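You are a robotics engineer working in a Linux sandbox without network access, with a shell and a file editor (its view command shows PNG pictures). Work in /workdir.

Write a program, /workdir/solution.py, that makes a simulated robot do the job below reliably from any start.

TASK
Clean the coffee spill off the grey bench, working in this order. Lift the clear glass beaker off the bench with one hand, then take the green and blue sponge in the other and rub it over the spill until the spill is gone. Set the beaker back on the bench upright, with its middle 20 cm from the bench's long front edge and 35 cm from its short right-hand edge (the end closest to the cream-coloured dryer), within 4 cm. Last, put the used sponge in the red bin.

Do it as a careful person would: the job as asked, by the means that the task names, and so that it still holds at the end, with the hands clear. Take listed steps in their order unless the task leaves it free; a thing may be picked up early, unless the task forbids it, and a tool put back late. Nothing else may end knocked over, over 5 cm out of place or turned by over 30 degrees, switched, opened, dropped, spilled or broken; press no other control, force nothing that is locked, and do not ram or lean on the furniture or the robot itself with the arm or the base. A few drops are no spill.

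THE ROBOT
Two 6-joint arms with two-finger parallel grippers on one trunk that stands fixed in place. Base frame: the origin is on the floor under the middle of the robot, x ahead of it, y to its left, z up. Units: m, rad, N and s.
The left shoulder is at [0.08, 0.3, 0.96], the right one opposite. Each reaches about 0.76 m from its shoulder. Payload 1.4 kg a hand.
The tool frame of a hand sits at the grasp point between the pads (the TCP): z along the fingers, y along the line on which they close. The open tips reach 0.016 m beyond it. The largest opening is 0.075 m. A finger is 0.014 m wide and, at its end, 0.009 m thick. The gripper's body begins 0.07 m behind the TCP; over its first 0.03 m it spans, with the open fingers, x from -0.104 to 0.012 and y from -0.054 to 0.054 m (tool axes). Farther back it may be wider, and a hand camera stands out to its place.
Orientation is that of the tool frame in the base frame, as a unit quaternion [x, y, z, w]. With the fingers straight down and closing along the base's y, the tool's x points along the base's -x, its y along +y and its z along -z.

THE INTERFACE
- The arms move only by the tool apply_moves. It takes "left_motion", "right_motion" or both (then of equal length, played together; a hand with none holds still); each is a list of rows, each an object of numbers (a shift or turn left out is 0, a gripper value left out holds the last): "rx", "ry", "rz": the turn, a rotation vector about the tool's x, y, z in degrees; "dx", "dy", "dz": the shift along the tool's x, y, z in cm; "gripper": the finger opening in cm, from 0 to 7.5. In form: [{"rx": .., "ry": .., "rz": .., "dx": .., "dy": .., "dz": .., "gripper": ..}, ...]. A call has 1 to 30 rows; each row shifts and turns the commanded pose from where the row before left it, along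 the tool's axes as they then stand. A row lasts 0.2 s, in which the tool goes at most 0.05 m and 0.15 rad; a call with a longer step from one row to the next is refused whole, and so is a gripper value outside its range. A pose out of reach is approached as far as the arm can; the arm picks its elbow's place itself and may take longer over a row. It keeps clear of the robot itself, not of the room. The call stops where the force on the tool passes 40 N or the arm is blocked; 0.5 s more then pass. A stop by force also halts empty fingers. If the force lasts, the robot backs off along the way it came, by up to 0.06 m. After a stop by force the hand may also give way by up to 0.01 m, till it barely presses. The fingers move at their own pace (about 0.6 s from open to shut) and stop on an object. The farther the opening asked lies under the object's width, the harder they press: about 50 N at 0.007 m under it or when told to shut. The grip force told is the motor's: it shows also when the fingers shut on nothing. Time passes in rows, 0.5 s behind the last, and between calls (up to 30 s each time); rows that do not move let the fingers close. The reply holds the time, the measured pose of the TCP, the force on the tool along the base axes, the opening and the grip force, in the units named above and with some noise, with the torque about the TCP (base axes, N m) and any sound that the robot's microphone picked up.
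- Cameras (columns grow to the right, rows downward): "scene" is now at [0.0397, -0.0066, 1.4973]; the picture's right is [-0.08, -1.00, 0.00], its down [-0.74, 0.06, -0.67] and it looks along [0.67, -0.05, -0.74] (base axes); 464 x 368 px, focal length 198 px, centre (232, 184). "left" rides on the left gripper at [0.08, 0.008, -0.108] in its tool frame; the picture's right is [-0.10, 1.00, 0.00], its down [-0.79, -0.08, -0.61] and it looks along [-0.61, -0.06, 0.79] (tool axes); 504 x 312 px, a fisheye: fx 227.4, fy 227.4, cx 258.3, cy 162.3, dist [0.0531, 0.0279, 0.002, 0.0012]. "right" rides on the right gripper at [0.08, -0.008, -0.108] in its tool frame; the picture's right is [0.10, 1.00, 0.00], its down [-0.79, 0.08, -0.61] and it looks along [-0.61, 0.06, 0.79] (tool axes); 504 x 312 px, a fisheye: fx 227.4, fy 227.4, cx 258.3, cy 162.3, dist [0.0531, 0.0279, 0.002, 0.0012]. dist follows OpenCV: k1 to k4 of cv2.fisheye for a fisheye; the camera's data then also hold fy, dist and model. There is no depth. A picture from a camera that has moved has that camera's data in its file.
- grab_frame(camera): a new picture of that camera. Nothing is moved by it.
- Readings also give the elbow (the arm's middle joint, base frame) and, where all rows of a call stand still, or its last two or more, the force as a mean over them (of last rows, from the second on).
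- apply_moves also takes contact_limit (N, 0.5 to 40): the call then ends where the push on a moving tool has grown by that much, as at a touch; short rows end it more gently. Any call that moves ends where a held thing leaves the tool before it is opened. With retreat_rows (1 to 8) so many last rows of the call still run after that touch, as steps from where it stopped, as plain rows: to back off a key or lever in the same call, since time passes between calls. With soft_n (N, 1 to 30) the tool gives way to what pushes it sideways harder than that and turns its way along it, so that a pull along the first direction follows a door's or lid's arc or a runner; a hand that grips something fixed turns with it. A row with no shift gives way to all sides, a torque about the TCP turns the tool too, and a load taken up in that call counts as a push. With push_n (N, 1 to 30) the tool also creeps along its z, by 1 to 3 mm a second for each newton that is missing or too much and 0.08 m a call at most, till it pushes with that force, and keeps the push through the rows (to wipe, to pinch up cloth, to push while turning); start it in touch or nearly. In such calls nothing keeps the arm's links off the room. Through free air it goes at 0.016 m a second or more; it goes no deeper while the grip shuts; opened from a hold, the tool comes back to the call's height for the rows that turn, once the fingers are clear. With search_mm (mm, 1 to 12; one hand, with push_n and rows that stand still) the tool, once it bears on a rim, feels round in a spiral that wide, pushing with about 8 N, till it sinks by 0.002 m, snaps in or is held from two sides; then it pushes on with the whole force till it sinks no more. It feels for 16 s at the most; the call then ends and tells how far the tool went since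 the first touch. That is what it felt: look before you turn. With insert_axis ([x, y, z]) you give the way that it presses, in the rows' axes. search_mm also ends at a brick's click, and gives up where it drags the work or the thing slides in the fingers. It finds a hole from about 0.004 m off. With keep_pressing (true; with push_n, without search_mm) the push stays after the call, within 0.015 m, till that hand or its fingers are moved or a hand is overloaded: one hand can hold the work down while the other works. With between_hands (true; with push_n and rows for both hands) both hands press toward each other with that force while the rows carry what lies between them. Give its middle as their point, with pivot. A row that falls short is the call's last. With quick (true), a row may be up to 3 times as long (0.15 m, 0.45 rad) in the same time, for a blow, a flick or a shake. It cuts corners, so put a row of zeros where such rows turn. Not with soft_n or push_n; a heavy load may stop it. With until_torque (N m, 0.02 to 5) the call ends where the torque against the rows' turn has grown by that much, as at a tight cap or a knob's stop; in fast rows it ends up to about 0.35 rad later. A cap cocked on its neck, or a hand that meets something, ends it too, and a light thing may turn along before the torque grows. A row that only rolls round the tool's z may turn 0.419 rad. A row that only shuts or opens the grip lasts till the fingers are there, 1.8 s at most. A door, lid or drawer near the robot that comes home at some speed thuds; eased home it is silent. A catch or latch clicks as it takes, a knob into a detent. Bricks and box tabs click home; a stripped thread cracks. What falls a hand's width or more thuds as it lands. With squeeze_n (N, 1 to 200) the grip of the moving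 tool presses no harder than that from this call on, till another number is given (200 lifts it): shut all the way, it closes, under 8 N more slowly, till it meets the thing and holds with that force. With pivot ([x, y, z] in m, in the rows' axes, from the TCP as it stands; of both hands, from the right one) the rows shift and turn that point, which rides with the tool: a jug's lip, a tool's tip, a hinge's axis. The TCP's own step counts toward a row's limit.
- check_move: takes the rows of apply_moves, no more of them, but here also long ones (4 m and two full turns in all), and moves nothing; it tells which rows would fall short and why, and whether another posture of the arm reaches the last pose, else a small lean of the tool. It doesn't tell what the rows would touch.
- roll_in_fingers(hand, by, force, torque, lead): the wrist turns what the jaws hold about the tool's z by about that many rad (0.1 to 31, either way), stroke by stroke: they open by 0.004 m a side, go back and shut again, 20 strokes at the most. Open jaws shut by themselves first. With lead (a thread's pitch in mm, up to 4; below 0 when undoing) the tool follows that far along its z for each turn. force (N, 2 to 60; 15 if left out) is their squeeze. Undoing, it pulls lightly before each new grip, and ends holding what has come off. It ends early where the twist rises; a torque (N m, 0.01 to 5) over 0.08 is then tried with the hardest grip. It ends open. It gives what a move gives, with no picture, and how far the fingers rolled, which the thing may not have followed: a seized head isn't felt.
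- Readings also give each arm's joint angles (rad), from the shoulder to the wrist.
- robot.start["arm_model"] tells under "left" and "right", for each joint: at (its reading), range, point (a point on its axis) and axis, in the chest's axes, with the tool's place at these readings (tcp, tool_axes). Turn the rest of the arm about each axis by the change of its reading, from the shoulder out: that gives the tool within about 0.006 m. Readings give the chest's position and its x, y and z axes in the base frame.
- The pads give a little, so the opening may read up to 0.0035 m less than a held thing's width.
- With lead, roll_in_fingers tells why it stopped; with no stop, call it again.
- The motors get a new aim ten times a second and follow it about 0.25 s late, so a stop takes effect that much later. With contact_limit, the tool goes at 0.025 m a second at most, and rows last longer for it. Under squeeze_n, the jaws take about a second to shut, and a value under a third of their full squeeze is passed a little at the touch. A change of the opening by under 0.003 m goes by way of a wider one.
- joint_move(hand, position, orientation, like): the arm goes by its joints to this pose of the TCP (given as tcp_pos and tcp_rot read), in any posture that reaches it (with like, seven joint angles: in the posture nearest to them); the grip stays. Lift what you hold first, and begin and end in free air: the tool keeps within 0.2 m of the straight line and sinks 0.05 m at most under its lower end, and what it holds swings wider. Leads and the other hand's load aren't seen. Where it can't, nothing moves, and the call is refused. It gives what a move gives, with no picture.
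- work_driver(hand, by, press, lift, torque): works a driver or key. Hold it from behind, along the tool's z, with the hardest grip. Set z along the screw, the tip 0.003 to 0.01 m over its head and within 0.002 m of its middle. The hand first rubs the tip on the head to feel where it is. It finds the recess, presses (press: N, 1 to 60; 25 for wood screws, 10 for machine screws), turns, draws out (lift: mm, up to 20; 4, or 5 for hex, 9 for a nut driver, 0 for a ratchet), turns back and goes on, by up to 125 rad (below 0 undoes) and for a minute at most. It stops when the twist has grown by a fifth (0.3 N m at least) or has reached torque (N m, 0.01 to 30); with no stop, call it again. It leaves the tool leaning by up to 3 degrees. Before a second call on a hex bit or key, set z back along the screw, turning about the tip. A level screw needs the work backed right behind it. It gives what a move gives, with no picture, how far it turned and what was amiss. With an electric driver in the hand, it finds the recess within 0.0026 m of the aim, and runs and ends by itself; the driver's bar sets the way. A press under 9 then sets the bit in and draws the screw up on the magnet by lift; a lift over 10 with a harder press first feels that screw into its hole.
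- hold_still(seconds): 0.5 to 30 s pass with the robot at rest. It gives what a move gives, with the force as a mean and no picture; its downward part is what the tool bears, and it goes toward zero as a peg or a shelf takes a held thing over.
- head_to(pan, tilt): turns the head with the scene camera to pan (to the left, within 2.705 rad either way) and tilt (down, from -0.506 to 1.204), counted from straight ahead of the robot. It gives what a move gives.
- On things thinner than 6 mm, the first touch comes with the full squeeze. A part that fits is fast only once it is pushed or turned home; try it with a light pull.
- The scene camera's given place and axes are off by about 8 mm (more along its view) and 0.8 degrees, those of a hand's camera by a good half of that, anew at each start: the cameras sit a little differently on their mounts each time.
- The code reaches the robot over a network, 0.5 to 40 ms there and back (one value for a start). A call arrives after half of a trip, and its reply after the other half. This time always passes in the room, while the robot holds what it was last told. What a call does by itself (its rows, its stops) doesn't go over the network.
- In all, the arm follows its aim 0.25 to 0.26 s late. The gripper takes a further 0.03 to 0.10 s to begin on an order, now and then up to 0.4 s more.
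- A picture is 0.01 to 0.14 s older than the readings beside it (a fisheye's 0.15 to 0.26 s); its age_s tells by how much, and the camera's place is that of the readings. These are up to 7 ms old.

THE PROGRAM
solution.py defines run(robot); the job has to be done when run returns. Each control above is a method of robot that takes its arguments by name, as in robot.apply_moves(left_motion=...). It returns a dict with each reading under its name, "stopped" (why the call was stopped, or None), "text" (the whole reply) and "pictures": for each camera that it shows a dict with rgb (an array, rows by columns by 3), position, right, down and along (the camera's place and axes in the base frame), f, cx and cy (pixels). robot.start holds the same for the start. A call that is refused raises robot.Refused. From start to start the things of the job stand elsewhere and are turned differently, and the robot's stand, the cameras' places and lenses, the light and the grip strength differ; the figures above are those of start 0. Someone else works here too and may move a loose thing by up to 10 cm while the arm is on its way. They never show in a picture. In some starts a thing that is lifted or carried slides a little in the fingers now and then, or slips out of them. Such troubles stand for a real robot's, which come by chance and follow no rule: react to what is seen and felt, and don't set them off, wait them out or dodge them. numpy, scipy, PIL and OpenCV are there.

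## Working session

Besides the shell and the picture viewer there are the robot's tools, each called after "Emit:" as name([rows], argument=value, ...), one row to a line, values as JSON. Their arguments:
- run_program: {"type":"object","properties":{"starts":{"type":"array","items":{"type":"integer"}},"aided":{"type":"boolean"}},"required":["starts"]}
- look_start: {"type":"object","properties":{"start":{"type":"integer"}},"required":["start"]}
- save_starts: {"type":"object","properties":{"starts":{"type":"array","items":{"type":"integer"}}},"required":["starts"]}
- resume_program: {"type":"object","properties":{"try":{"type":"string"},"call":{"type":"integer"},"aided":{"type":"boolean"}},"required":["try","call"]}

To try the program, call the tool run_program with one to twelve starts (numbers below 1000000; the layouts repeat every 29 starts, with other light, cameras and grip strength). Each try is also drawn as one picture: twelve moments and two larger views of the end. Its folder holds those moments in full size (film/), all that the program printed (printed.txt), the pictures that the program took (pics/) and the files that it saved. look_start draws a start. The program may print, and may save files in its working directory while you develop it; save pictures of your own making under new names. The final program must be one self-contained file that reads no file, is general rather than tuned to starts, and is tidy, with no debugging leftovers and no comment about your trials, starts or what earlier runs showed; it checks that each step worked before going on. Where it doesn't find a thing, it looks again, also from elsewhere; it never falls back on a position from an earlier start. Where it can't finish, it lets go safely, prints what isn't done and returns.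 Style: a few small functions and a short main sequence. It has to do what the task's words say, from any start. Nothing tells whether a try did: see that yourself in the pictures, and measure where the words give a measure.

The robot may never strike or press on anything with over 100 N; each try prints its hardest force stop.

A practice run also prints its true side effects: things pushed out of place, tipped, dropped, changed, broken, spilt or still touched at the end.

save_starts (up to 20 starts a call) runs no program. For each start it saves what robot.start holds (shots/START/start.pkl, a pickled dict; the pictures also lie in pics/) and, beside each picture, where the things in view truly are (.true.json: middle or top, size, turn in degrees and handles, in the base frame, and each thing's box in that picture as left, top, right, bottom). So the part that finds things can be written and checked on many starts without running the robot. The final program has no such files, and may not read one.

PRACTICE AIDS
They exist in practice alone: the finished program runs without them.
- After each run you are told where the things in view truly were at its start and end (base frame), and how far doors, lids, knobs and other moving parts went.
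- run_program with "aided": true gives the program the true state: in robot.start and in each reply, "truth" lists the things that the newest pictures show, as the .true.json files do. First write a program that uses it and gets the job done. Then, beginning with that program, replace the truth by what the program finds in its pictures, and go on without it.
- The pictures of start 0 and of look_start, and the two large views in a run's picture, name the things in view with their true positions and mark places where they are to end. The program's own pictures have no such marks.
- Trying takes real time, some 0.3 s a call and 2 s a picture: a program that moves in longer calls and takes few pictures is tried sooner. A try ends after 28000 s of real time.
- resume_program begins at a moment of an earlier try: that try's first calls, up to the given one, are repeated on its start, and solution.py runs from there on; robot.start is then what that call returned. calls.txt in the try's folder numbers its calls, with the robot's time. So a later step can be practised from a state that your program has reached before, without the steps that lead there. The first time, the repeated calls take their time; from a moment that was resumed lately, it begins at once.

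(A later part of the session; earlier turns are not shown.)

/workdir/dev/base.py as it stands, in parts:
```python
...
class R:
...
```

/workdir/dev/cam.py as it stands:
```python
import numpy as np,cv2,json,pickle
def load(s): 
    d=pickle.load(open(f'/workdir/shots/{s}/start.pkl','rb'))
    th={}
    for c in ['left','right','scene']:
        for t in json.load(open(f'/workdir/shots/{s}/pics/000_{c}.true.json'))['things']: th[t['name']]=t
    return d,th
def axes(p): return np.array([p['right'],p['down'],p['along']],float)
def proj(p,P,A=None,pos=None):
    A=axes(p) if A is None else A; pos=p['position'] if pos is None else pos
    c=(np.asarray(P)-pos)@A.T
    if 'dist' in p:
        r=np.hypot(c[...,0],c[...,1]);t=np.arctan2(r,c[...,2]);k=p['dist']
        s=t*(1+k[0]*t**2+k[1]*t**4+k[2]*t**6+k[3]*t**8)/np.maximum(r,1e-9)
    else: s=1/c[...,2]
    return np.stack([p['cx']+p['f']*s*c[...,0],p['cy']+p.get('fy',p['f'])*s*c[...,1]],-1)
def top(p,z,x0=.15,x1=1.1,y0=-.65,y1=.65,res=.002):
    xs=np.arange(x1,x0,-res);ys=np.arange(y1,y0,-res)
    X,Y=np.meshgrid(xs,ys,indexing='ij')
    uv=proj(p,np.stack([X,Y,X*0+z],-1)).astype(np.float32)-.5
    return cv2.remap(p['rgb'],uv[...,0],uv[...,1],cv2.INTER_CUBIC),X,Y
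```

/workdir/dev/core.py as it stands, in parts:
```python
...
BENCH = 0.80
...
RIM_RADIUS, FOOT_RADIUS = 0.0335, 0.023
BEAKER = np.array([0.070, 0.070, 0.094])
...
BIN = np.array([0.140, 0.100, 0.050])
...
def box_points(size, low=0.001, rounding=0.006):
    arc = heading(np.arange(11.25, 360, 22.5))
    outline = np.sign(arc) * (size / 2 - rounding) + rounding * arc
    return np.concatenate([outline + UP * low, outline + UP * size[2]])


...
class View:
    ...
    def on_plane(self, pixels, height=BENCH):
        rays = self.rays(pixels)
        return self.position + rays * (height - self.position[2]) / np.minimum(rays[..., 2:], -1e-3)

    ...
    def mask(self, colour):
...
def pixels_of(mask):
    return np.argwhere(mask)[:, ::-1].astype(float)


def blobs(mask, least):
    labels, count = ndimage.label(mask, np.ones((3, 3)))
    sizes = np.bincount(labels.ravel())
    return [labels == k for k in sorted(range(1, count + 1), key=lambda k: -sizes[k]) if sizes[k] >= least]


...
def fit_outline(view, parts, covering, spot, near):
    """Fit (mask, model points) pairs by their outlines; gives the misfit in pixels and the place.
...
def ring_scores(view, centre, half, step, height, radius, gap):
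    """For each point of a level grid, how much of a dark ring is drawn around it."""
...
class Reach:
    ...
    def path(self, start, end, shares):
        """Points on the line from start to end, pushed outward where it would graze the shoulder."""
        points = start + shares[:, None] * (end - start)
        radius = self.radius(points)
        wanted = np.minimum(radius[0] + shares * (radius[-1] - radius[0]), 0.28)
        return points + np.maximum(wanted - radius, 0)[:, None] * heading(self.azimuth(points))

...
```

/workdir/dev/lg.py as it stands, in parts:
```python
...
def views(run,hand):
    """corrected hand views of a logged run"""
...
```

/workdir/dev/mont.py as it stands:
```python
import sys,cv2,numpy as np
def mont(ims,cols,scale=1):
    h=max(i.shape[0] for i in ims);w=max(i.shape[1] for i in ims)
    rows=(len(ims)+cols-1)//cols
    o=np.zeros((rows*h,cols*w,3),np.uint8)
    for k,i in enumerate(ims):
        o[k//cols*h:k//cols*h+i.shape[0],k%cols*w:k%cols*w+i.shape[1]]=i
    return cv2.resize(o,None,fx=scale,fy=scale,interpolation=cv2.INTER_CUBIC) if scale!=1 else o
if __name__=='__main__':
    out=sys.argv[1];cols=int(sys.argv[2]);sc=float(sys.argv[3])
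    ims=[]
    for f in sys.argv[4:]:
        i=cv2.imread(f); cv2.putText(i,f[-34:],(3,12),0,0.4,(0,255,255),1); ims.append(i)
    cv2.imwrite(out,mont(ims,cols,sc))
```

```bash
cd /workdir && python3 dev/mont.py v/a.png 2 1.5 runs/019_start46/pics/102_left.png runs/019_start46/pics/115_left.png runs/019_start53/pics/118_right.png runs/019_start56/pics/015_right.png; ls runs/019_start46/pics; cat dev/lg.py
```

```text
000_left.json
000_left.png
000_right.json
000_right.png
000_scene.json
000_scene.png
008_scene.json
008_scene.png
009_scene.json
009_scene.png
010_scene.json
010_scene.png
014_right.json
014_right.png
017_right.json
017_right.png
027_scene.json
027_scene.png
032_left.json
032_left.png
036_left.json
036_left.png
044_left.json
044_left.png
066_left.json
066_left.png
086_left.json
086_left.png
098_scene.json
098_scene.png
099_scene.json
099_scene.png
102_left.json
102_left.png
112_scene.json
112_scene.png
115_left.json
115_left.png
125_scene.json
125_scene.png
128_left.json
128_left.png
137_scene.json
137_scene.png
140_left.json
140_left.png
149_scene.json
149_scene.png
152_left.json
152_left.png
import sys,pickle,glob;sys.path.insert(0,'/workdir/dev')
import core
from core import *
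from base import sp_pose
np.set_printoptions(precision=1,suppress=True,linewidth=220)
def views(run,hand):
    """corrected hand views of a logged run"""
    L=pickle.load(open(f'/workdir/runs/{run}/log.pkl','rb'))
    class Rb:
        start=L[0];cur=None
        @classmethod
        def hold_still(c,seconds): return {}
        @classmethod
        def grab_frame(c,camera): return c.cur
    rd=dict(L[0]);arm=Arm(Rb,rd,hand)
    for i,l in enumerate(L):
        if l['call']=='grab_frame' and hand in l['pictures']:
            rd.update(l);Rb.cur=l
            yield i,l,arm,arm.look(),{t['name']:t for t in l.get('truth',[])}
```

View /workdir/v/a.png

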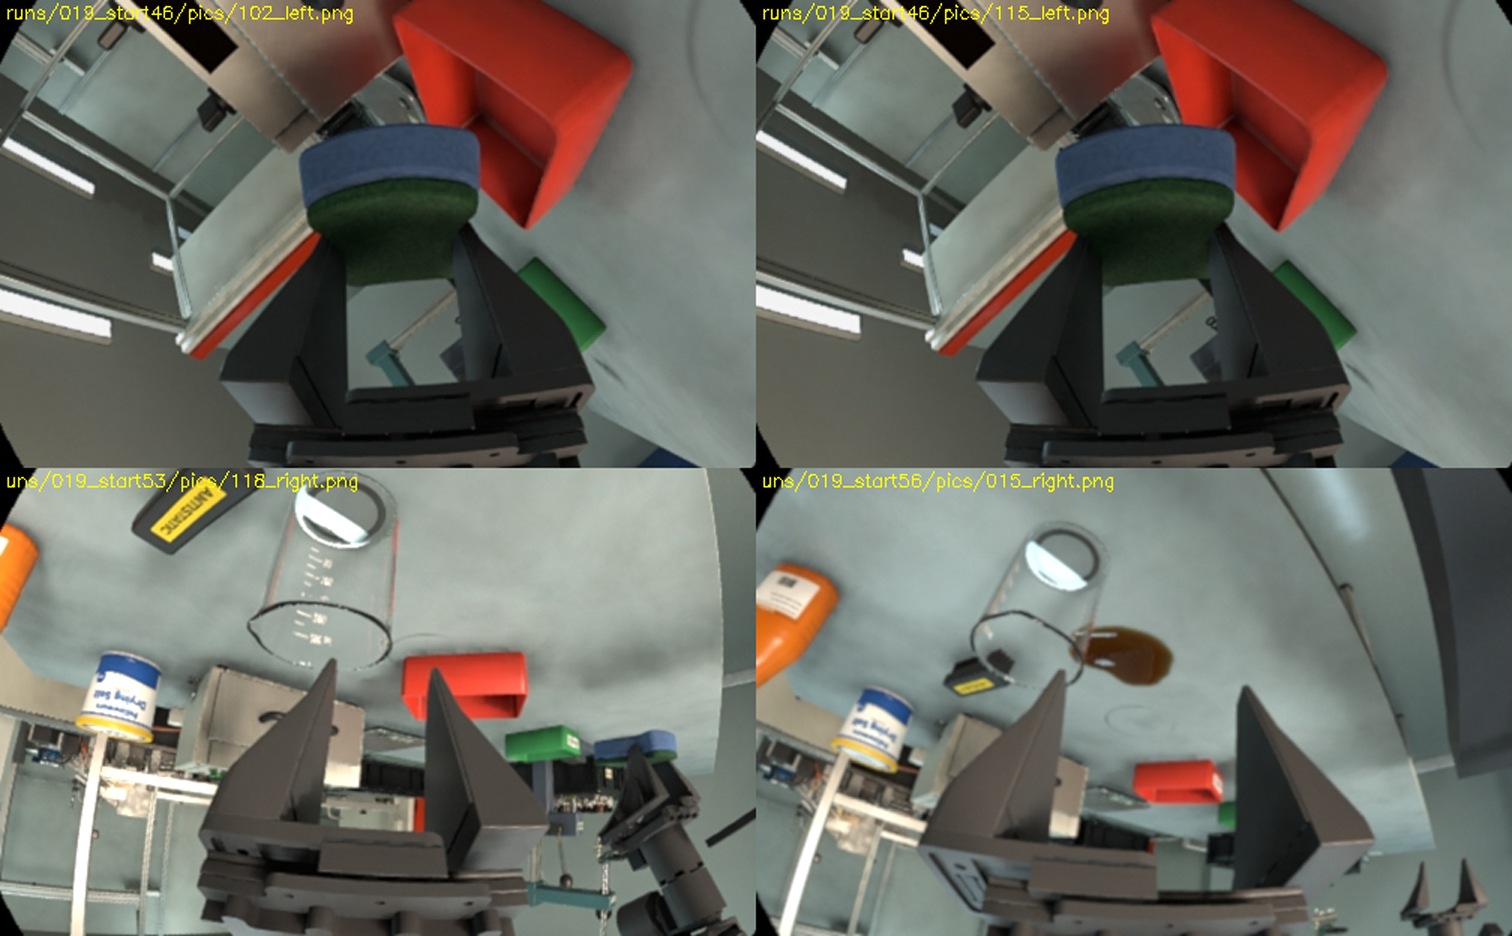

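```bash
cd /workdir/dev && cat > t30.py <<'E'
from lg import *
np.set_printoptions(precision=4,suppress=True)
for i,l,arm,v,th in views('019_start46','left'):
    if i<100: continue
    b=th['reject bin']; near=np.array([*b['centre'][:2],BENCH,b['yaw']])
    covering = (v.light < -0.6) | (v.light > 0.25) | v.mask("green") | v.mask("blue")
    print(i,'true',b['centre'],b['yaw'],'lean',np.degrees(arm.reach.lean), 'cam',v.position)
    for whole in blobs(ndimage.binary_closing(v.mask("red")), 150):
        spot = v.on_plane(pixels_of(whole), BENCH + BIN[2] / 2)
        print('   ',whole.sum(),np.median(spot,axis=0),np.ptp(spot,axis=0), fit_outline(v, [(whole, box_points(BIN))], covering, np.median(spot, axis=0), near))
    if i==102:
        im=l['pictures']['left']['rgb'].copy()
        m=ndimage.binary_closing(v.mask("red"))
        im2=im.copy(); im2[m&~ndimage.binary_erosion(m)]=[0,255,255]
        cv2.imwrite('../v/a.png',cv2.resize(im2[...,::-1],None,fx=3,fy=3,interpolation=cv2.INTER_NEAREST))
E
python3 t30.py; grep -n -A12 "^ 99 " ../runs/019_start46/printed.txt | cut -c1-220
```

```text
102 true [0.795, 0.255, 0.825] 167.0 lean [ 1.8373  5.1796 -0.573 ] cam [0.6759 0.0938 0.9335]
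    16395 [0.8033 0.2497 0.825 ] [0.5665 0.3231 0.    ] (np.float64(1.8169916657518825), array([  0.7982,   0.2176,   0.8323, 169.0464]))
    1127 [65.8537 73.2304 47.5802] [17.4448 19.0965 48.0048] (np.float64(2.98687942334998), array([    0.6969,     0.1876,     0.8968, -6074.6966]))
113 true [0.795, 0.255, 0.825] 167.0 lean [ 1.8373  5.1796 -0.8594] cam [0.6723 0.0948 0.9329]
    16125 [0.8047 0.2501 0.825 ] [0.591  0.3266 0.    ] (np.float64(1.8649547025886877), array([  0.7978,   0.2177,   0.8327, 168.9917]))
    1160 [66.0542 72.4894 46.9295] [17.6084 18.8274 48.6333] (np.float64(1.859941371683342), array([    0.6896,     0.1853,     0.894 , -4273.6162]))
124 true [0.795, 0.255, 0.825] 167.0 lean [ 1.8373  5.1796 -0.573 ] cam [0.6743 0.0933 0.9335]
    16164 [0.8039 0.2496 0.825 ] [0.5715 0.3243 0.    ] (np.float64(1.766025709718057), array([  0.7982,   0.2179,   0.8321, -10.8631]))
    1159 [66.0829 73.4081 46.8932] [17.3796 19.2222 48.6682] (np.float64(2.023907451825572), array([    0.691 ,     0.184 ,     0.8944, 12826.7695]))
142: 99 bin_sponge>search>views grab_frame {'camera': 'scene'}
143-        TRUE sponge [0.522, 0.454, 0.884] None None ('held', array([ 17.,  -0., -26.]), 'read-true', array([-3.,  4., 17.]))
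144-       find_bin [ 0.7977  0.2431  0.8    80.8411]
145-       find_bin [ 0.7977  0.2431  0.8    80.8411]
146-       find_bottle [ 0.7824 -0.2641  0.8     0.    ]
147-       plan_drop [0.7747 0.2521 0.9051] az 27 tilt 70.0 roll -60 slack 0.019
148-100 t207.1 bin_sponge>close_in>go l n19 tcp [0.7444 0.2028 0.939 ] err [0. 2. 4.] w 0.0443 g 5.5 F [-7.8, 2.9, 0.4] 
149-102 bin_sponge>close_in>look grab_frame {'camera': 'left'}
150-        TRUE sponge [0.769, 0.225, 0.915] None None ('held', array([ 25.,  22., -24.]), 'read-true', array([-13.,  -9.,  24.]))
151-       find_lean [ 2.5  4.9 -0.6]
152-       find_bin None
153-bin_sponge: the left hand's camera does not show what it went for
154-104 t211.5 persist>back_off>go l n4 tcp [0.7443 0.2025 0.9392] err [0. 2. 0.] w 0.0443 g 4.4 F [2.6, -0.1, 1.8] 
```

View /workdir/v/a.png

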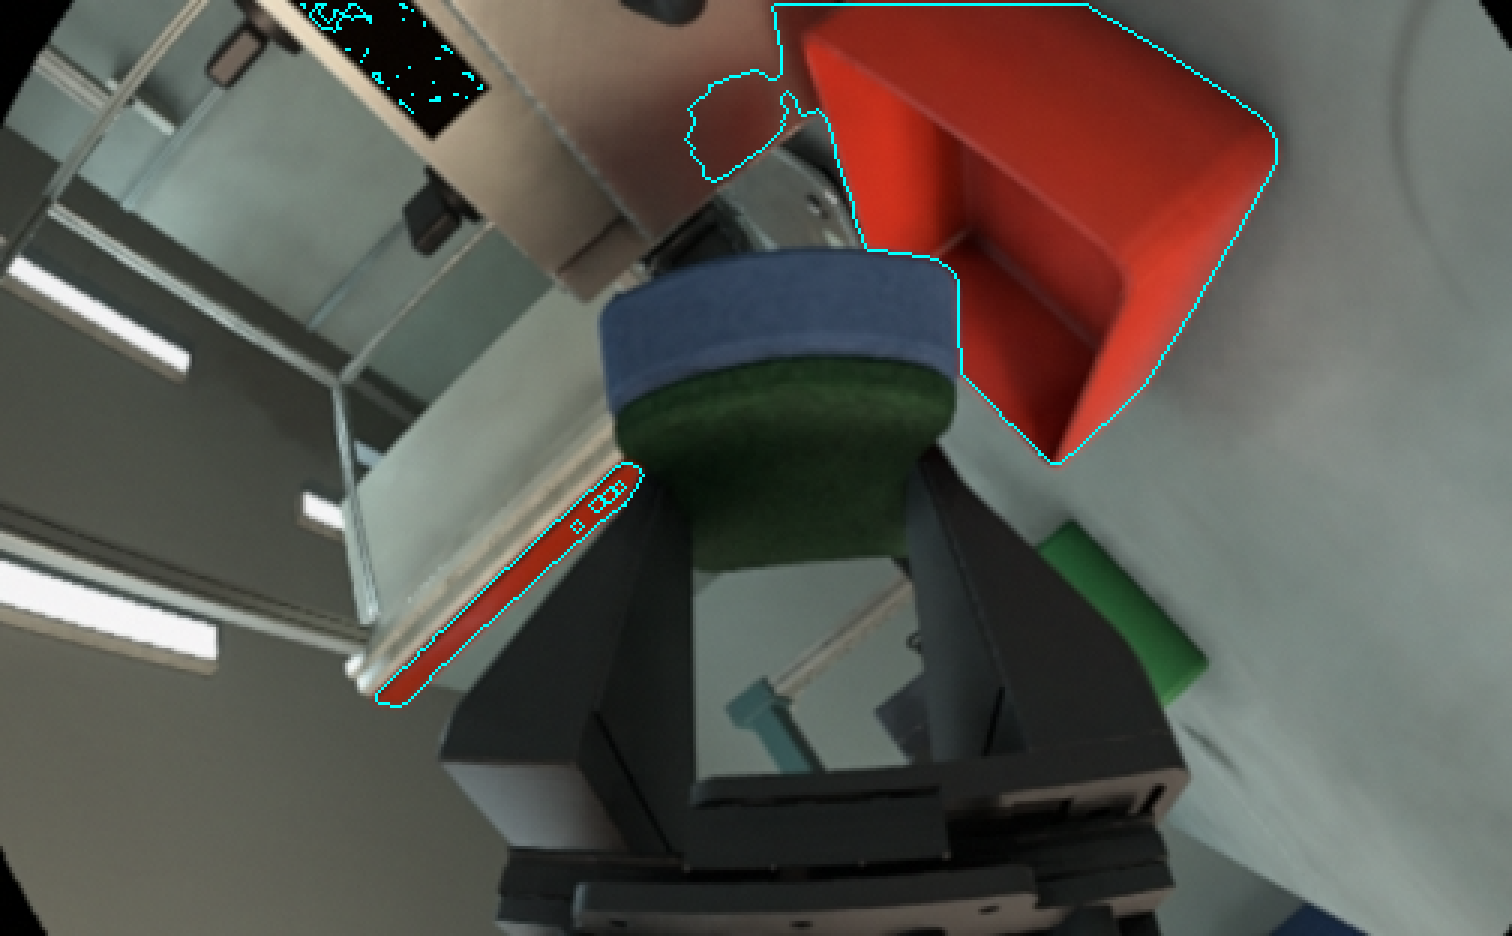

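```bash
cd /workdir/dev && cat > t31.py <<'E'
from lg import *
import os
np.set_printoptions(precision=2,suppress=True)
out=[]
for r in sorted(glob.glob('../runs/01[2-9]*')):
    r=os.path.basename(r)
    if not os.path.exists(f'../runs/{r}/log.pkl'): continue
    try:
      for i,l,arm,v,th in views(r,'left'):
        if 'bin_sponge' not in l['where'] or 'reject bin' not in th: continue
        b=th['reject bin']
        m=blobs(ndimage.binary_closing(v.mask("red")),150)
        if not m: print(r,i,'none');continue
        m=m[0]
        red=cv2.GaussianBlur(v.red,(0,0),.6)
        print(r,i,m.sum(),np.percentile(red[ndimage.binary_erosion(m,iterations=2)],[1,5,10,25,50,90]))
        out.append((r,i,v,np.array([*b['centre'][:2],BENCH,b['yaw']]),l['pictures']['left']['rgb']))
    except Exception as e: print(r,'ERR',e)
pickle.dump(out,open('../v/binviews.pkl','wb'))
E
python3 t31.py
```

```text
013_start1 60 12161 [0.65 0.75 0.81 0.98 1.21 1.45]
013_start1 63 14451 [0.9  1.   1.03 1.1  1.29 1.66]
013_start1 72 13368 [0.67 0.79 0.86 1.   1.21 1.45]
013_start1 75 14641 [0.89 0.98 1.01 1.08 1.28 1.64]
013_start1 84 13472 [0.69 0.8  0.86 1.   1.2  1.44]
013_start1 87 14609 [0.89 0.99 1.03 1.1  1.3  1.66]
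013_start1 96 13619 [0.69 0.79 0.85 1.   1.2  1.46]
013_start1 99 14697 [0.88 0.99 1.03 1.1  1.27 1.66]
013_start1 108 12583 [0.62 0.74 0.81 0.98 1.21 1.45]
013_start1 111 14678 [0.89 0.99 1.02 1.09 1.3  1.65]
013_start11 61 7993 [0.94 1.   1.05 1.13 1.27 1.48]
013_start11 70 8031 [0.92 0.99 1.02 1.13 1.27 1.48]
013_start11 79 7968 [0.95 1.01 1.06 1.15 1.28 1.48]
013_start11 88 8003 [0.93 0.99 1.04 1.13 1.26 1.46]
013_start11 97 7979 [0.93 1.   1.05 1.14 1.27 1.47]
013_start16 60 6174 [0.69 0.78 0.88 1.03 1.22 1.34]
013_start16 63 15850 [0.66 0.8  0.87 1.05 1.23 1.61]
013_start17 121 11350 [0.93 1.05 1.11 1.19 1.28 1.47]
013_start17 125 19753 [0.75 1.   1.09 1.21 1.27 1.57]
013_start17 134 12546 [0.93 1.04 1.09 1.19 1.27 1.49]
013_start17 148 13135 [0.94 1.04 1.09 1.18 1.28 1.5 ]
013_start17 161 10717 [0.93 1.04 1.08 1.17 1.27 1.46]
013_start17 168 20443 [0.87 1.01 1.11 1.21 1.26 1.54]
013_start17 171 13686 [0.61 0.71 0.82 0.99 1.14 1.26]
013_start19 70 10430 [0.81 0.9  0.96 1.05 1.15 1.35]
013_start19 79 10370 [0.81 0.9  0.95 1.04 1.14 1.33]
013_start19 88 10522 [0.82 0.91 0.96 1.04 1.14 1.32]
013_start19 97 10380 [0.82 0.91 0.95 1.04 1.14 1.35]
013_start19 106 10545 [0.81 0.91 0.95 1.04 1.13 1.32]
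013_start7 63 11264 [0.76 0.9  0.94 1.01 1.09 1.43]
013_start7 72 8471 [0.7  0.83 0.88 0.95 1.02 1.34]
013_start7 75 17320 [0.57 0.63 0.68 0.8  1.06 1.55]
014_start17 108 13917 [0.93 1.04 1.1  1.2  1.26 1.46]
014_start17 112 20383 [0.84 0.98 1.06 1.19 1.27 1.55]
014_start19 79 7794 [0.74 0.8  0.83 0.9  0.97 1.32]
014_start19 83 14881 [0.71 0.77 0.84 0.94 1.03 1.44]
014_start2 81 11983 [0.99 1.09 1.13 1.2  1.23 1.45]
014_start2 84 16841 [0.94 1.05 1.11 1.21 1.26 1.5 ]
014_start7 80 11397 [0.83 0.87 0.89 0.92 0.97 1.43]
014_start7 83 15173 [0.62 0.68 0.71 0.8  0.98 1.39]
018_start1 79 5629 [0.84 1.   1.03 1.08 1.17 1.39]
018_start1 82 12925 [0.91 1.01 1.04 1.12 1.28 1.68]
018_start11 80 8725 [0.9  1.02 1.07 1.16 1.23 1.39]
018_start11 91 8738 [0.91 1.02 1.08 1.17 1.24 1.41]
018_start11 102 8744 [0.9  1.01 1.08 1.16 1.24 1.41]
018_start11 113 8732 [0.91 1.01 1.07 1.15 1.24 1.41]
018_start11 124 8732 [0.92 1.03 1.09 1.18 1.25 1.42]
018_start11 127 10822 [0.93 1.02 1.07 1.16 1.25 1.41]
018_start16 78 6746 [0.62 0.7  0.75 0.86 1.16 1.38]
018_start16 81 15147 [0.62 0.74 0.82 0.97 1.21 1.62]
018_start25 100 4939 [0.76 0.85 0.93 1.11 1.26 1.34]
018_start25 103 14509 [0.64 0.75 0.84 0.98 1.18 1.65]
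018_start4 83 7675 [0.6  0.7  0.77 0.93 1.14 1.29]
018_start4 86 17176 [0.59 0.64 0.68 0.84 1.11 1.41]
019_start37 78 6199 [0.65 0.69 0.72 0.81 0.93 1.22]
019_start37 81 16333 [0.59 0.66 0.7  0.8  0.98 1.34]
019_start38 82 11205 [0.65 0.71 0.75 0.85 0.95 1.36]
019_start38 86 18585 [0.57 0.62 0.66 0.9  1.11 1.59]
019_start40 80 10449 [0.92 1.03 1.08 1.18 1.26 1.45]
019_start40 83 19351 [0.91 1.01 1.07 1.21 1.29 1.53]
019_start46 80 16128 [0.6  0.78 0.99 1.19 1.25 1.43]
019_start46 91 16119 [0.61 0.78 0.99 1.19 1.25 1.43]
019_start46 102 16395 [0.61 0.79 1.01 1.2  1.25 1.44]
019_start46 113 16125 [0.61 0.77 0.98 1.18 1.24 1.41]
019_start46 124 16164 [0.6  0.78 0.99 1.18 1.24 1.42]
019_start48 78 5780 [0.7  0.77 0.8  0.88 0.95 1.3 ]
019_start48 81 13837 [0.65 0.7  0.78 0.88 1.01 1.5 ]
019_start52 80 5179 [0.91 0.99 1.05 1.14 1.18 1.23]
019_start52 83 15821 [0.83 0.9  0.94 1.04 1.19 1.51]
019_start53 128 4122 [0.89 0.99 1.06 1.15 1.21 1.39]
019_start53 131 14492 [0.88 0.96 0.98 1.03 1.18 1.65]
019_start54 80 5962 [0.66 0.78 0.87 1.04 1.22 1.29]
019_start54 83 15459 [0.63 0.69 0.76 0.89 1.01 1.63]
019_start55 81 8703 [0.78 0.93 1.   1.12 1.21 1.44]
019_start55 84 15716 [0.71 0.85 0.93 1.1  1.33 1.59]
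019_start56 93 2856 [0.74 0.88 0.99 1.17 1.24 1.31]
019_start56 96 15294 [0.84 0.94 0.97 1.06 1.2  1.74]
019_start57 79 4779 [0.58 0.62 0.75 0.89 1.17 1.33]
019_start57 82 14007 [0.62 0.73 0.78 0.96 1.15 1.6 ]
```

```bash
cd /workdir/dev && cat > t32.py <<'E'
from lg import *
from multiprocessing import Pool
np.set_printoptions(precision=1,suppress=True)
out=pickle.load(open('../v/binviews.pkl','rb'))
def f(k):
    r,i,v,near,rgb=out[k]
    covering = (v.light < -0.6) | (v.light > 0.25) | v.mask("green") | v.mask("blue")
    red,blue=(cv2.GaussianBlur(a,(0,0),.6) for a in (v.red,v.blue))
    s='%-12s %3d'%(r,i)
    for th in (.55,.7,.85):
        whole=blobs(ndimage.binary_closing((red>th)&(blue>-.55*red)),150)[0]
        spot = v.on_plane(pixels_of(whole), BENCH + BIN[2] / 2)
        e,p=fit_outline(v, [(whole, box_points(BIN))], covering, np.median(spot, axis=0), near+[.008,-.008,0,5])
        d=p-near
        s+=' | %.2f %4.0f %4.0f %4.0f %3.0f'%(e,*(d[:3]*1000),(d[3]+90)%180-90)
    return s
ks=[k for k in range(len(out)) if out[k][0]>'014' or out[k][1]<76]
with Pool(4) as p: print('\n'.join(p.map(f,ks)))
E
nproc; OMP_NUM_THREADS=1 python3 t32.py
```

```text
2
013_start1    60 | 0.28    2    3   -4  90 | 0.31    3    3   -6  90 | 0.38    5    4   -7  90
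013_start1    63 | 0.28    2    3   -3 -89 | 0.29    2    3   -4 -89 | 0.40    2    4   -5 -90
013_start1    72 | 0.32    1    3   -4 -90 | 0.32    2    4   -5 -90 | 0.39    4    4   -6 -90
013_start1    75 | 0.30    2    3   -3 -89 | 0.31    2    3   -4 -90 | 0.43    2    4   -5 -89
013_start11   61 | 0.21   14    2  -21 -90 | 0.27   15    2  -22 -90 | 0.33   18    5  -25  90
013_start11   70 | 0.24   14    1  -21 -90 | 0.32   15    2  -22  90 | 0.32   18    4  -24  90
013_start16   60 | 0.41    4   -3    0 -90 | 0.39    5   -4   -1 -90 | 0.40    7   -4   -2 -90
013_start16   63 | 0.37    2   -4    1  90 | 0.41    3   -4   -0  90 | 0.41    4   -4   -2  90
013_start19   70 | 0.25   -1   -1    2  90 | 0.27    0   -2    1  90 | 0.26    2   -4   -1  90
013_start7    63 | 0.30    1   -4    3 -90 | 0.28    2   -5    2 -90 | 0.19    4   -7   -0 -89
013_start7    72 | 0.28    2   -3    1 -90 | 0.27    3   -4   -0 -90 | 0.27    5   -5   -2 -90
013_start7    75 | 0.40    2    1    4 -89 | 0.38    2    0    3 -88 | 0.43    3   -1    2 -88
014_start17  108 | 0.75   -5   -3   22 -89 | 0.68   -3   -2   21 -89 | 0.57   -2   -2   20 -90
014_start17  112 | 0.45   -5   -3   30  90 | 0.56   -4   -1   28  90 | 0.64   -3    0   25  90
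014_start19   79 | 0.31   -2   -4    3  90 | 0.33   -1   -5    2 -90 | 0.37   -0   -6    1 -90
014_start19   83 | 0.53   -1   -5    5 -90 | 0.62   -0   -5    4 -90 | 0.71    0   -7    3 -90
014_start2    81 | 0.34   -1   -1    3  89 | 0.36   -1    0    3  89 | 0.40   -0    1    2  89
014_start2    84 | 0.29   -1    3    4  89 | 0.31   -1    3    4  89 | 0.34   -0    4    3  89
014_start7    80 | 0.29   -0   -2    4 -89 | 0.31    0   -4    3 -89 | 0.29    1   -5    3 -89
014_start7    83 | 0.37    2   -3    3 -89 | 0.43    3   -3    2 -89 | 0.51    3   -5    0 -89
018_start1    79 | 0.33    2    5   -4 -89 | 0.39    3    7   -5 -89 | 0.38    4    8   -7 -89
018_start1    82 | 0.32    2    5   -3 -90 | 0.34    2    6   -4 -90 | 0.37    3    6   -5 -90
018_start11   80 | 0.33   18    2  -19 -90 | 0.32   19    3  -21 -90 | 0.42   21    5  -22 -90
018_start11   91 | 0.24   17    2  -19 -90 | 0.28   18    3  -20 -90 | 0.40   20    6  -22 -90
018_start11  102 | 0.36   17    2  -19 -89 | 0.24   18    4  -20 -90 | 0.36   20    5  -21 -90
018_start11  113 | 0.26   17    2  -19 -90 | 0.31   18    3  -20 -90 | 0.38   20    5  -22 -90
018_start11  124 | 0.31   18    1  -18  90 | 0.34   19    3  -19  90 | 0.39   21    5  -21  90
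018_start11  127 | 0.31   21    3  -24 -90 | 0.31   22    4  -25 -90 | 0.37   24    6  -26  90
018_start16   78 | 0.38    3   -4   -1 -90 | 0.35    4   -4   -3 -90 | 0.38    6   -5   -4 -90
018_start16   81 | 0.36    3   -1    0  90 | 0.37    4   -1   -1  90 | 0.37    4   -1   -2  90
018_start25  100 | 0.29    3   -3   -4  89 | 0.29    5   -3   -5  89 | 0.30    6   -4   -7  89
018_start25  103 | 0.32    4   -2   -4  88 | 0.35    4   -2   -5  88 | 0.39    5   -2   -6  88
018_start4    83 | 0.30    6   -4    1  90 | 0.34    9   -4   -1  90 | 0.38   10   -4   -1  90
018_start4    86 | 0.41    4    0    1 -89 | 0.40    5    0    0 -89 | 0.51    5    0   -0 -89
019_start37   78 | 0.31    1   -7   -4 -89 | 0.28    3   -8   -5 -89 | 0.35    4  -10   -7 -88
019_start37   81 | 0.32    1   -8   -3 -89 | 0.46    2   -9   -4 -89 | 0.50    2  -10   -5 -89
019_start38   82 | 0.50    2   -3   -4 -90 | 0.43    2   -2   -5 -90 | 0.42    3   -3   -6 -90
019_start38   86 | 0.54    2   -2   -4  90 | 0.65    2   -2   -4  90 | 0.80    3   -3   -5  90
019_start40   80 | 0.28   17   -2  -21 -90 | 0.29   18   -1  -22 -90 | 0.34   19    1  -24  90
019_start40   83 | 0.45   19   -2  -23  90 | 0.43   20   -1  -24  90 | 0.61   21   -0  -24  89
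019_start46   80 | 1.75    4  -37   33   2 | 0.82   -8  -17   23 -89 | 0.81   -5  -10   20 -90
019_start46   91 | 1.76    3  -37   32   2 | 0.74  -10  -19   23 -89 | 0.79   -7  -14   20 -90
019_start46  102 | 1.82    3  -37   32   2 | 0.73  -10  -19   22 -89 | 0.81   -7  -12   20 -89
019_start46  113 | 1.87    3  -37   33   2 | 0.88   -9  -17   22 -89 | 0.85   -6  -10   20 -90
019_start46  124 | 1.77    3  -37   32   2 | 0.79  -10  -19   22 -89 | 0.82   -7  -12   20 -90
019_start48   78 | 0.30   -1   -4    5 -90 | 0.31   -0   -6    3 -90 | 0.34    1   -8    2 -89
019_start48   81 | 0.36   -1   -4    5 -90 | 0.47   -0   -5    4 -90 | 0.42    0   -6    3 -90
019_start52   80 | 0.44    3   -3    2 -90 | 0.48    5   -3    1 -89 | 0.44    5   -5   -0 -90
019_start52   83 | 0.49    5   -4    3 -89 | 0.53    5   -5    2 -89 | 0.57    6   -5    1 -89
019_start53  128 | 0.42    4   -2    9  90 | 0.38    4   -3    8  89 | 0.37    6   -4    7  90
019_start53  131 | 0.38    4   -2   10 -90 | 0.40    4   -3    9 -90 | 0.42    5   -3    8 -90
019_start54   80 | 0.30    5   -3   -6  89 | 0.28    7   -3   -6  89 | 0.30    8   -3   -8  89
019_start54   83 | 0.32    5   -2   -5  88 | 0.34    5   -2   -6  88 | 0.35    6   -2   -7  88
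019_start55   81 | 0.32    7   -6   -3 -89 | 0.30    8   -6   -4 -89 | 0.30    9   -7   -5 -89
019_start55   84 | 0.76    5   -6   -3 -89 | 0.84    6   -6   -3 -89 | 0.89    6   -7   -4 -89
019_start56   93 | 0.40    7   -2    1 -90 | 0.41    8   -3    0 -90 | 0.35    9   -2   -0 -89
019_start56   96 | 0.30    5   -3    3  89 | 0.34    5   -4    3  89 | 0.36    5   -4    1  89
019_start57   79 | 0.38    6    0   -1 -90 | 0.36    7    0   -2 -90 | 0.42    9    0   -3 -89
019_start57   82 | 0.38    5    0    0 -90 | 0.41    5    0   -1 -89 | 0.41    6   -0   -2 -89
```

```bash
cd /workdir/dev && cat > t33.py <<'E'
from lg import *
import os
from multiprocessing import Pool
def scores(view, near):
    centre, half, step, gap = (near, (0.12, 0.12), 0.001, 0.0045)
    feet, foot = ring_scores(view, centre, half, step, BENCH + 0.002, FOOT_RADIUS, gap + 0.001)
    foot_near = ndimage.maximum_filter(foot, 21)
    S=[];R=[]
    rises=np.arange(-0.012, 0.013, 0.002)
    for rise in rises:
        _, rim = ring_scores(view, centre, half, step, BENCH + BEAKER[2] + rise, RIM_RADIUS, gap)
        S.append(foot_near+rim);R.append(rim)
    S=np.array(S);R=np.array(R)
    d=np.linalg.norm(feet[...,:2]-near[:2],axis=-1)
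    k=np.unravel_index(S.argmax(),S.shape)
    far=np.where(d>0.03,S,0).max()
    return 'score %.2f rim %.2f foot %.2f other %.2f  err %s rise %.0f'%(S[k],R[k],foot_near[k[1:]],far,(feet[k[1:]][:2]-near[:2])*1000,rises[k[0]]*1000)
def f(r):
    o=[]
    for i,l,arm,v,th in views(r,'right'):
        if 'lab beaker' not in th: o.append(f'{r} {i} no truth');continue
        b=th['lab beaker']
        o.append(f'{r} {i:3d} w{arm.width:.3f} '+scores(v,np.array([*b['centre'][:2],BENCH,0])))
    return '\n'.join(o)
rs=[os.path.basename(r) for r in sorted(glob.glob('../runs/01[89]*')) if os.path.exists(r+'/log.pkl')]
with Pool(2) as p: print('\n'.join(p.map(f,rs)))
E
OMP_NUM_THREADS=1 python3 t33.py
```

```text
018_start1  11 w0.075 score 1.83 rim 0.83 foot 1.00 other 0.32  err [0. 0.] rise 6
018_start1  14 w0.040 score 1.64 rim 0.64 foot 1.00 other 0.29  err [-2.  3.] rise 4
018_start11  11 w0.075 score 1.54 rim 0.82 foot 0.72 other 0.29  err [-5.  0.] rise 8
018_start11  14 w0.040 score 1.44 rim 0.76 foot 0.68 other 0.19  err [-6.  3.] rise 8
018_start16  11 w0.075 score 1.76 rim 0.76 foot 1.00 other 0.33  err [-3.  1.] rise 4
018_start16  14 w0.040 score 1.60 rim 0.60 foot 1.00 other 0.20  err [-4.  3.] rise 4
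018_start25  11 w0.075 score 0.94 rim 0.31 foot 0.64 other 0.17  err [-14.   0.] rise -2
018_start25  14 w0.040 score 1.37 rim 0.48 foot 0.90 other 0.21  err [-4.  0.] rise -6
018_start25  17 w0.040 score 0.74 rim 0.20 foot 0.54 other 0.13  err [-5. -1.] rise -6
018_start25  29 w0.075 score 0.99 rim 0.30 foot 0.69 other 0.20  err [-12.   1.] rise -2
018_start25  32 w0.040 score 1.23 rim 0.41 foot 0.81 other 0.27  err [-3.  0.] rise -6
018_start25  35 w0.040 score 1.03 rim 0.41 foot 0.63 other 0.22  err [-2. -1.] rise -6
018_start4  11 w0.075 score 1.69 rim 0.70 foot 0.99 other 0.22  err [-3.  5.] rise 8
018_start4  14 w0.040 score 1.57 rim 0.65 foot 0.92 other 0.23  err [-2.  6.] rise 6
019_start37  11 w0.075 score 1.91 rim 0.94 foot 0.97 other 0.25  err [-6.  0.] rise 10
019_start37  14 w0.040 score 1.51 rim 0.73 foot 0.78 other 0.25  err [-3.  3.] rise 8
019_start38  12 w0.075 score 1.48 rim 0.73 foot 0.75 other 0.28  err [-4.  4.] rise 6
019_start38  15 w0.075 score 1.65 rim 0.65 foot 1.00 other 0.31  err [-4. -1.] rise 8
019_start38  18 w0.040 score 1.59 rim 0.76 foot 0.83 other 0.26  err [-4.  4.] rise 6
019_start40  11 w0.075 score 1.55 rim 0.77 foot 0.77 other 0.22  err [-5. -1.] rise 10
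019_start40  14 w0.040 score 1.42 rim 0.79 foot 0.64 other 0.19  err [-6.  2.] rise 10
019_start41  11 w0.075 score 1.74 rim 0.85 foot 0.89 other 0.28  err [-7.  0.] rise 2
019_start41  14 w0.040 score 1.79 rim 0.79 foot 1.00 other 0.25  err [-5.  1.] rise 0
019_start41  40 w0.075 score 0.18 rim 0.04 foot 0.13 other 0.18  err [110.  -9.] rise 6
019_start41  62 w0.075 score 0.17 rim 0.03 foot 0.14 other 0.17  err [ 35. -35.] rise 0
019_start41  84 w0.075 score 0.17 rim 0.02 foot 0.14 other 0.17  err [ 44. -37.] rise -12
019_start41 106 w0.075 score 0.16 rim 0.04 foot 0.13 other 0.16  err [105.  -8.] rise 8
019_start46  11 w0.075 score 1.38 rim 0.59 foot 0.79 other 0.37  err [-6. -2.] rise 2
019_start46  14 w0.040 score 1.53 rim 0.59 foot 0.94 other 0.28  err [-3. -1.] rise 0
019_start48  11 w0.075 score 1.24 rim 0.79 foot 0.45 other 0.31  err [-5.  3.] rise 10
019_start48  14 w0.040 score 1.18 rim 0.66 foot 0.52 other 0.24  err [-4.  3.] rise 10
019_start52  11 w0.075 score 1.68 rim 0.68 foot 1.00 other 0.21  err [-2.  1.] rise -4
019_start52  14 w0.040 score 1.62 rim 0.62 foot 1.00 other 0.16  err [-4.  2.] rise -2
019_start53  11 w0.075 score 1.31 rim 0.45 foot 0.86 other 0.17  err [-5.  4.] rise 6
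019_start53  14 w0.075 score 1.50 rim 0.62 foot 0.89 other 0.19  err [-3.  2.] rise 8
019_start53  17 w0.040 score 1.60 rim 0.60 foot 1.00 other 0.19  err [-4.  5.] rise 8
019_start53  90 w0.075 score 1.36 rim 0.76 foot 0.60 other 0.23  err [-7.  5.] rise 10
019_start53  93 w0.040 score 0.83 rim 0.55 foot 0.29 other 0.34  err [-7.  6.] rise 12
019_start53 106 w0.075 score 1.14 rim 0.70 foot 0.45 other 0.26  err [-8.  5.] rise 12
019_start53 109 w0.040 score 1.30 rim 0.65 foot 0.65 other 0.30  err [-8.  6.] rise 10
019_start54  11 w0.075 score 1.28 rim 0.41 foot 0.86 other 0.18  err [-6. -2.] rise -4
019_start54  14 w0.040 score 1.13 rim 0.32 foot 0.81 other 0.25  err [-5.  0.] rise -4
019_start55  11 w0.075 score 1.62 rim 0.62 foot 1.00 other 0.11  err [-3.  6.] rise 6
019_start55  14 w0.075 score 1.71 rim 0.71 foot 1.00 other 0.18  err [-3.  0.] rise 8
019_start55  17 w0.040 score 1.63 rim 0.63 foot 1.00 other 0.19  err [-2.  4.] rise 6
019_start56  12 w0.075 score 0.76 rim 0.28 foot 0.48 other 0.25  err [-11.   2.] rise 8
019_start56  23 w0.075 score 1.27 rim 0.27 foot 1.00 other 0.30  err [-9.  1.] rise 10
019_start56  26 w0.040 score 1.07 rim 0.34 foot 0.73 other 0.20  err [-7.  3.] rise 8
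019_start57  11 w0.075 score 1.72 rim 0.77 foot 0.94 other 0.23  err [-3. -1.] rise 2
019_start57  14 w0.040 score 1.43 rim 0.43 foot 1.00 other 0.20  err [-6.  0.] rise 4
```

```bash
cd /workdir && for r in runs/018* runs/019*; do echo $r $(grep -m1 find_spill $r/printed.txt | cut -c1-60) $(grep -m1 find_stains $r/printed.txt| cut -c1-60) $(grep '^shift' $r/printed.txt | cut -c1-30); done; cat dev/t13.py
```

```text
runs/018_start1 find_spill 502 [0.3802 0.0055] [0.083 0.0999] find_stains 1320 [0.3722 0.0285] [0.076 0.09 ] shift [-0.002 0.008 0. 0
runs/018_start11 find_spill 149 [ 0.5576 -0.0511] [0.0749 0.086 ] find_stains 1392 [ 0.5836 -0.0291] [0.082 0.094] shift [0.007 0.009 0. 0.
runs/018_start16 find_spill 212 [ 0.5888 -0.1422] [0.076 0.0885] find_stains 1556 [ 0.5758 -0.1472] [0.082 0.102] shift [-0.012 0.002 0. 0
runs/018_start25 find_spill 192 [0.5939 0.0559] [0.0804 0.092 ] find_stains 1397 [0.5769 0.0609] [0.082 0.096] shift [-0.018 -0.003 0. 0
runs/018_start4 find_spill 277 [ 0.5804 -0.1289] [0.0809 0.0915] find_stains 1509 [ 0.5734 -0.1449] [0.076 0.1 ] shift [-0.007 -0.01 0. 0
runs/019_start37 find_spill 259 [0.53 0.002] [0.0714 0.0937] find_stains 1396 [0.526 0.009] [0.082 0.098] shift [-0.001 0.012 0. 0
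runs/019_start38 find_spill 364 [0.4801 0.0572] [0.0716 0.0972] find_stains 1427 [0.4731 0.0652] [0.082 0.096] shift [0. 0. 0. 0.] mounts [ar
runs/019_start40 find_spill 268 [ 0.5764 -0.043 ] [0.0792 0.0947] find_stains 1505 [ 0.5814 -0.03 ] [0.084 0.098] shift [-0.001 0.004 0. 0
runs/019_start41 find_spill 154 [ 0.5772 -0.037 ] [0.0773 0.0874] shift [ 0. -0.003 0. 0
runs/019_start46 find_spill 155 [0.5731 0.0418] [0.0567 0.094 ] find_stains 1178 [0.5771 0.0488] [0.078 0.098] shift [-0.011 0.022 0. 0
runs/019_start48 find_spill 205 [ 0.5778 -0.0236] [0.0754 0.0939] find_stains 1532 [ 0.5748 -0.0496] [0.082 0.102] shift [ 0.002 -0.015 0. 0
runs/019_start52 find_spill 280 [ 0.489 -0.0429] [0.0782 0.0973] find_stains 1496 [ 0.483 -0.0579] [0.084 0.106] shift [-0.012 0.004 0. 0
runs/019_start53 find_spill 259 [0.501 0.094] [0.064 0.0919] find_stains 1596 [0.532 0.1 ] [0.086 0.104] shift [0.015 0.018 0. 0.
runs/019_start54 find_spill 145 [0.5516 0.0533] [0.0514 0.0877] find_stains 1235 [0.5766 0.0613] [0.076 0.096] shift [0.007 0.002 0. 0.
runs/019_start55 find_spill 239 [0.5281 0.0255] [0.0767 0.0967] find_stains 1297 [0.5281 0.0085] [0.08 0.098] shift [0. 0. 0. 0.] mounts [ar
runs/019_start56 find_spill 492 [0.4313 0.0105] [0.0858 0.1006] find_stains 1214 [0.4293 0.0015] [0.08 0.098] shift [-0.01 0.008 0. 0
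runs/019_start57 find_spill 415 [0.4309 0.0656] [0.0765 0.1002] find_stains 1322 [0.4289 0.0596] [0.084 0.098] shift [-0.01 -0.001 0. 0
import sys,os,time;sys.path.insert(0,'dev')
from cam import load
from core import *
from base import sp_pose
np.set_printoptions(precision=3,suppress=True,linewidth=200)
def eul(R):
    e=Rotation.from_matrix(R).as_euler('ZYZ',degrees=True);return e[0],180-e[1],e[2]
for s in list(range(15))+[44]+list(range(16,29)):
    d,th=load(s)
    class Rb: start=d
    t0=time.time();j=Job(Rb);v=View(d['pictures']['scene']);spill=find_spill(v);mark=middle(spill)-[0,.06,0]
    b=np.array([*th['lab beaker']['centre'][:2],.8,0]);c,az=sp_pose(th['sponge']);sp=np.array([*c[:2],.8,az]);bn=np.array([*th['reject bin']['centre'][:2],.8,th['reject bin']['yaw']+90])
    bo=np.array([*(mark[:2]+[.17,-.27]),.8,0])
    ob=[(bn,BIN),(bo,BOTTLE)]
    for a in(j.left,j.right):
        p=np.array([.2,np.sign(a.reach.foot[1])*.58,.98]);a.aim_axes=orient(a.reach.azimuth(p),15)
    o=f'{s:2d} {mark[:2].round(2)} '
    vw,h,p,R,t,_=plan_pinch(j.right,b,mark,ob);o+='pinch r %.2f sw %4.0f t %.1f side %2d sl %3.0f cl %3.0f'%(apart(b,j.right.reach.foot),eul(R)[0]-j.right.reach.azimuth(b),t,np.sign((p-b[:3])@R[:,1]),1000*j.right.reach.slack(p+LIFT*UP,R),1000*clearance(p[None],R[None],.8,ob)[0])
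    vw,h,p,R,t,_=plan_sponge_grip(j.left,sp,spill,ob);o+=' | sponge r %.2f sw %4.0f t %.1f sl %3.0f cl %3.0f'%(apart(sp,j.left.reach.foot),eul(R)[0]-j.left.reach.azimuth(sp),t,1000*j.left.reach.slack(vw+.03*UP,R),1000*clearance(p[None],R[None],.8,ob)[0])
    hold=j.left.hold=Hold(t,p,R,(sp[:3]+UP*.016-p)@R,.8);j.left.aim_axes=orient(20,t);t1=time.time()
    vw,h,p,R,_,_=plan_drop(j.left,bn,[(np.r_[mark,0],BEAKER)]);e=eul(R);cen=p+R@hold.offset;SA=turn(bn[3]).T@R@orient(0,t).T;loc=(cen-bn[:3])@turn(bn[3])
    m=BIN[:2]/2-.003-(abs(SA)@(SPONGE/2-.006)+.006)[:2]-abs(loc[:2])
    o+=' | drop r %.2f sw %4.0f t %2.0f roll %3.0f z %.3f m %s sl %3.0f cl %3.0f %.1fs'%(apart(bn,j.left.reach.foot),e[0]-j.left.reach.azimuth(bn),e[1],e[2],cen[2],(m*1000).round(),1000*j.left.reach.slack(h,R),1000*clearance(p[None],R[None],.8,ob)[0],time.time()-t1)
    print(o)
```

```bash
cd /workdir && for r in runs/019_start38 runs/019_start55 runs/019_start53 runs/019_start56 runs/018_start25; do echo $r; grep -E "TRUE (lab beaker|sponge|reject)|find_beaker" $r/printed.txt | head -12 | cut -c1-90; done
```

```text
runs/019_start38
        TRUE lab beaker [0.561, -0.063, 0.847] 1.0 0
        TRUE sponge [0.427, 0.358, 0.816] None None
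        TRUE reject bin [0.66, 0.131, 0.825] 2.0 0
       find_beaker [ 0.564 -0.066  0.8    0.   ]
        TRUE lab beaker [0.546, -0.113, 0.847] 1.0 0
       find_beaker [ 0.542 -0.109  0.806  0.   ]
       find_beaker [ 0.542 -0.114  0.808  0.   ]
       find_beaker [ 0.542 -0.109  0.806  0.   ]
        TRUE lab beaker [0.41, -0.209, 0.906] -14.0 8 ('held', array([ 12., -34., -33.]), 
        TRUE lab beaker [0.409, -0.21, 0.907] -16.0 8 ('held', array([ 12., -35., -33.]), 
        TRUE lab beaker [0.409, -0.211, 0.907] -16.0 8 ('held', array([ 12., -36., -33.]),
        TRUE lab beaker [0.408, -0.211, 0.906] -16.0 8 ('held', array([ 11., -35., -33.]),
runs/019_start55
        TRUE lab beaker [0.398, -0.273, 0.847] 126.0 0
        TRUE sponge [0.489, 0.244, 0.816] None None
        TRUE reject bin [0.745, 0.267, 0.825] 49.0 0
       find_beaker [ 0.394 -0.26   0.8    0.   ]
        TRUE lab beaker [0.409, -0.335, 0.847] 124.0 0
       find_beaker [ 0.406 -0.329  0.806  0.   ]
       find_beaker [ 0.406 -0.335  0.808  0.   ]
       find_beaker [ 0.407 -0.331  0.806  0.   ]
        TRUE lab beaker [0.458, -0.257, 0.908] 128.0 4 ('held', array([ 10., -38., -35.]),
        TRUE lab beaker [0.459, -0.257, 0.908] 128.0 5 ('held', array([ 10., -38., -35.]),
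        TRUE lab beaker [0.459, -0.257, 0.909] 128.0 5 ('held', array([ 10., -38., -34.]),
        TRUE lab beaker [0.46, -0.257, 0.909] 128.0 6 ('held', array([ 10., -39., -35.]), 
runs/019_start53
        TRUE lab beaker [0.399, -0.23, 0.847] 80.0 0
        TRUE sponge [0.408, 0.248, 0.816] None None
        TRUE reject bin [0.616, 0.283, 0.825] -125.0 0
       find_beaker [ 0.382 -0.234  0.8    0.   ]
        TRUE lab beaker [0.477, -0.249, 0.847] 80.0 0
       find_beaker [ 0.472 -0.245  0.806  0.   ]
       find_beaker [ 0.474 -0.247  0.808  0.   ]
       find_beaker [ 0.473 -0.244  0.808  0.   ]
        TRUE lab beaker [0.438, -0.173, 0.901] 81.0 3 ('held', array([ 13., -35., -37.]), 
        TRUE lab beaker [0.437, -0.174, 0.901] 81.0 3 ('held', array([ 13., -36., -37.]), 
        TRUE sponge [0.477, 0.116, 0.891] None None ('held', array([ 26.,  -2., -22.]), 'r
        TRUE lab beaker [0.438, -0.174, 0.902] 81.0 4 ('held', array([ 14., -36., -36.]), 
runs/019_start56
        TRUE lab beaker [0.306, -0.053, 0.847] 34.0 0
        TRUE sponge [0.434, 0.329, 0.816] None None
        TRUE reject bin [0.593, 0.294, 0.825] -112.0 0
       find_beaker [ 0.304 -0.056  0.8    0.   ]
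        TRUE lab beaker [0.373, -0.103, 0.847] 34.0 0
       find_beaker None
       find_beaker [ 0.376 -0.108  0.8    0.   ]
       find_beaker [ 0.364 -0.102  0.81   0.   ]
       find_beaker [ 0.366 -0.1    0.808  0.   ]
        TRUE lab beaker [0.34, -0.268, 0.906] 3.0 3 ('held', array([  8., -33., -37.]), 'r
        TRUE lab beaker [0.34, -0.269, 0.906] 3.0 3 ('held', array([  8., -34., -36.]), 'r
        TRUE lab beaker [0.339, -0.269, 0.906] 2.0 3 ('held', array([  8., -34., -36.]), '
runs/018_start25
        TRUE lab beaker [0.42, -0.224, 0.847] 124.0 0
        TRUE sponge [0.427, 0.235, 0.816] None None
        TRUE reject bin [0.596, 0.292, 0.825] 84.0 0
       find_beaker [ 0.436 -0.224  0.8    0.   ]
       find_beaker [ 0.406 -0.224  0.798  0.   ]
       find_beaker [ 0.416 -0.224  0.794  0.   ]
       find_beaker None
       find_beaker [ 0.436 -0.222  0.8    0.   ]
       find_beaker [ 0.408 -0.223  0.798  0.   ]
       find_beaker [ 0.417 -0.224  0.794  0.   ]
       find_beaker [ 0.418 -0.225  0.794  0.   ]
        TRUE lab beaker [0.486, -0.21, 0.904] 119.0 5 ('held', array([  1., -30., -21.]), 
```

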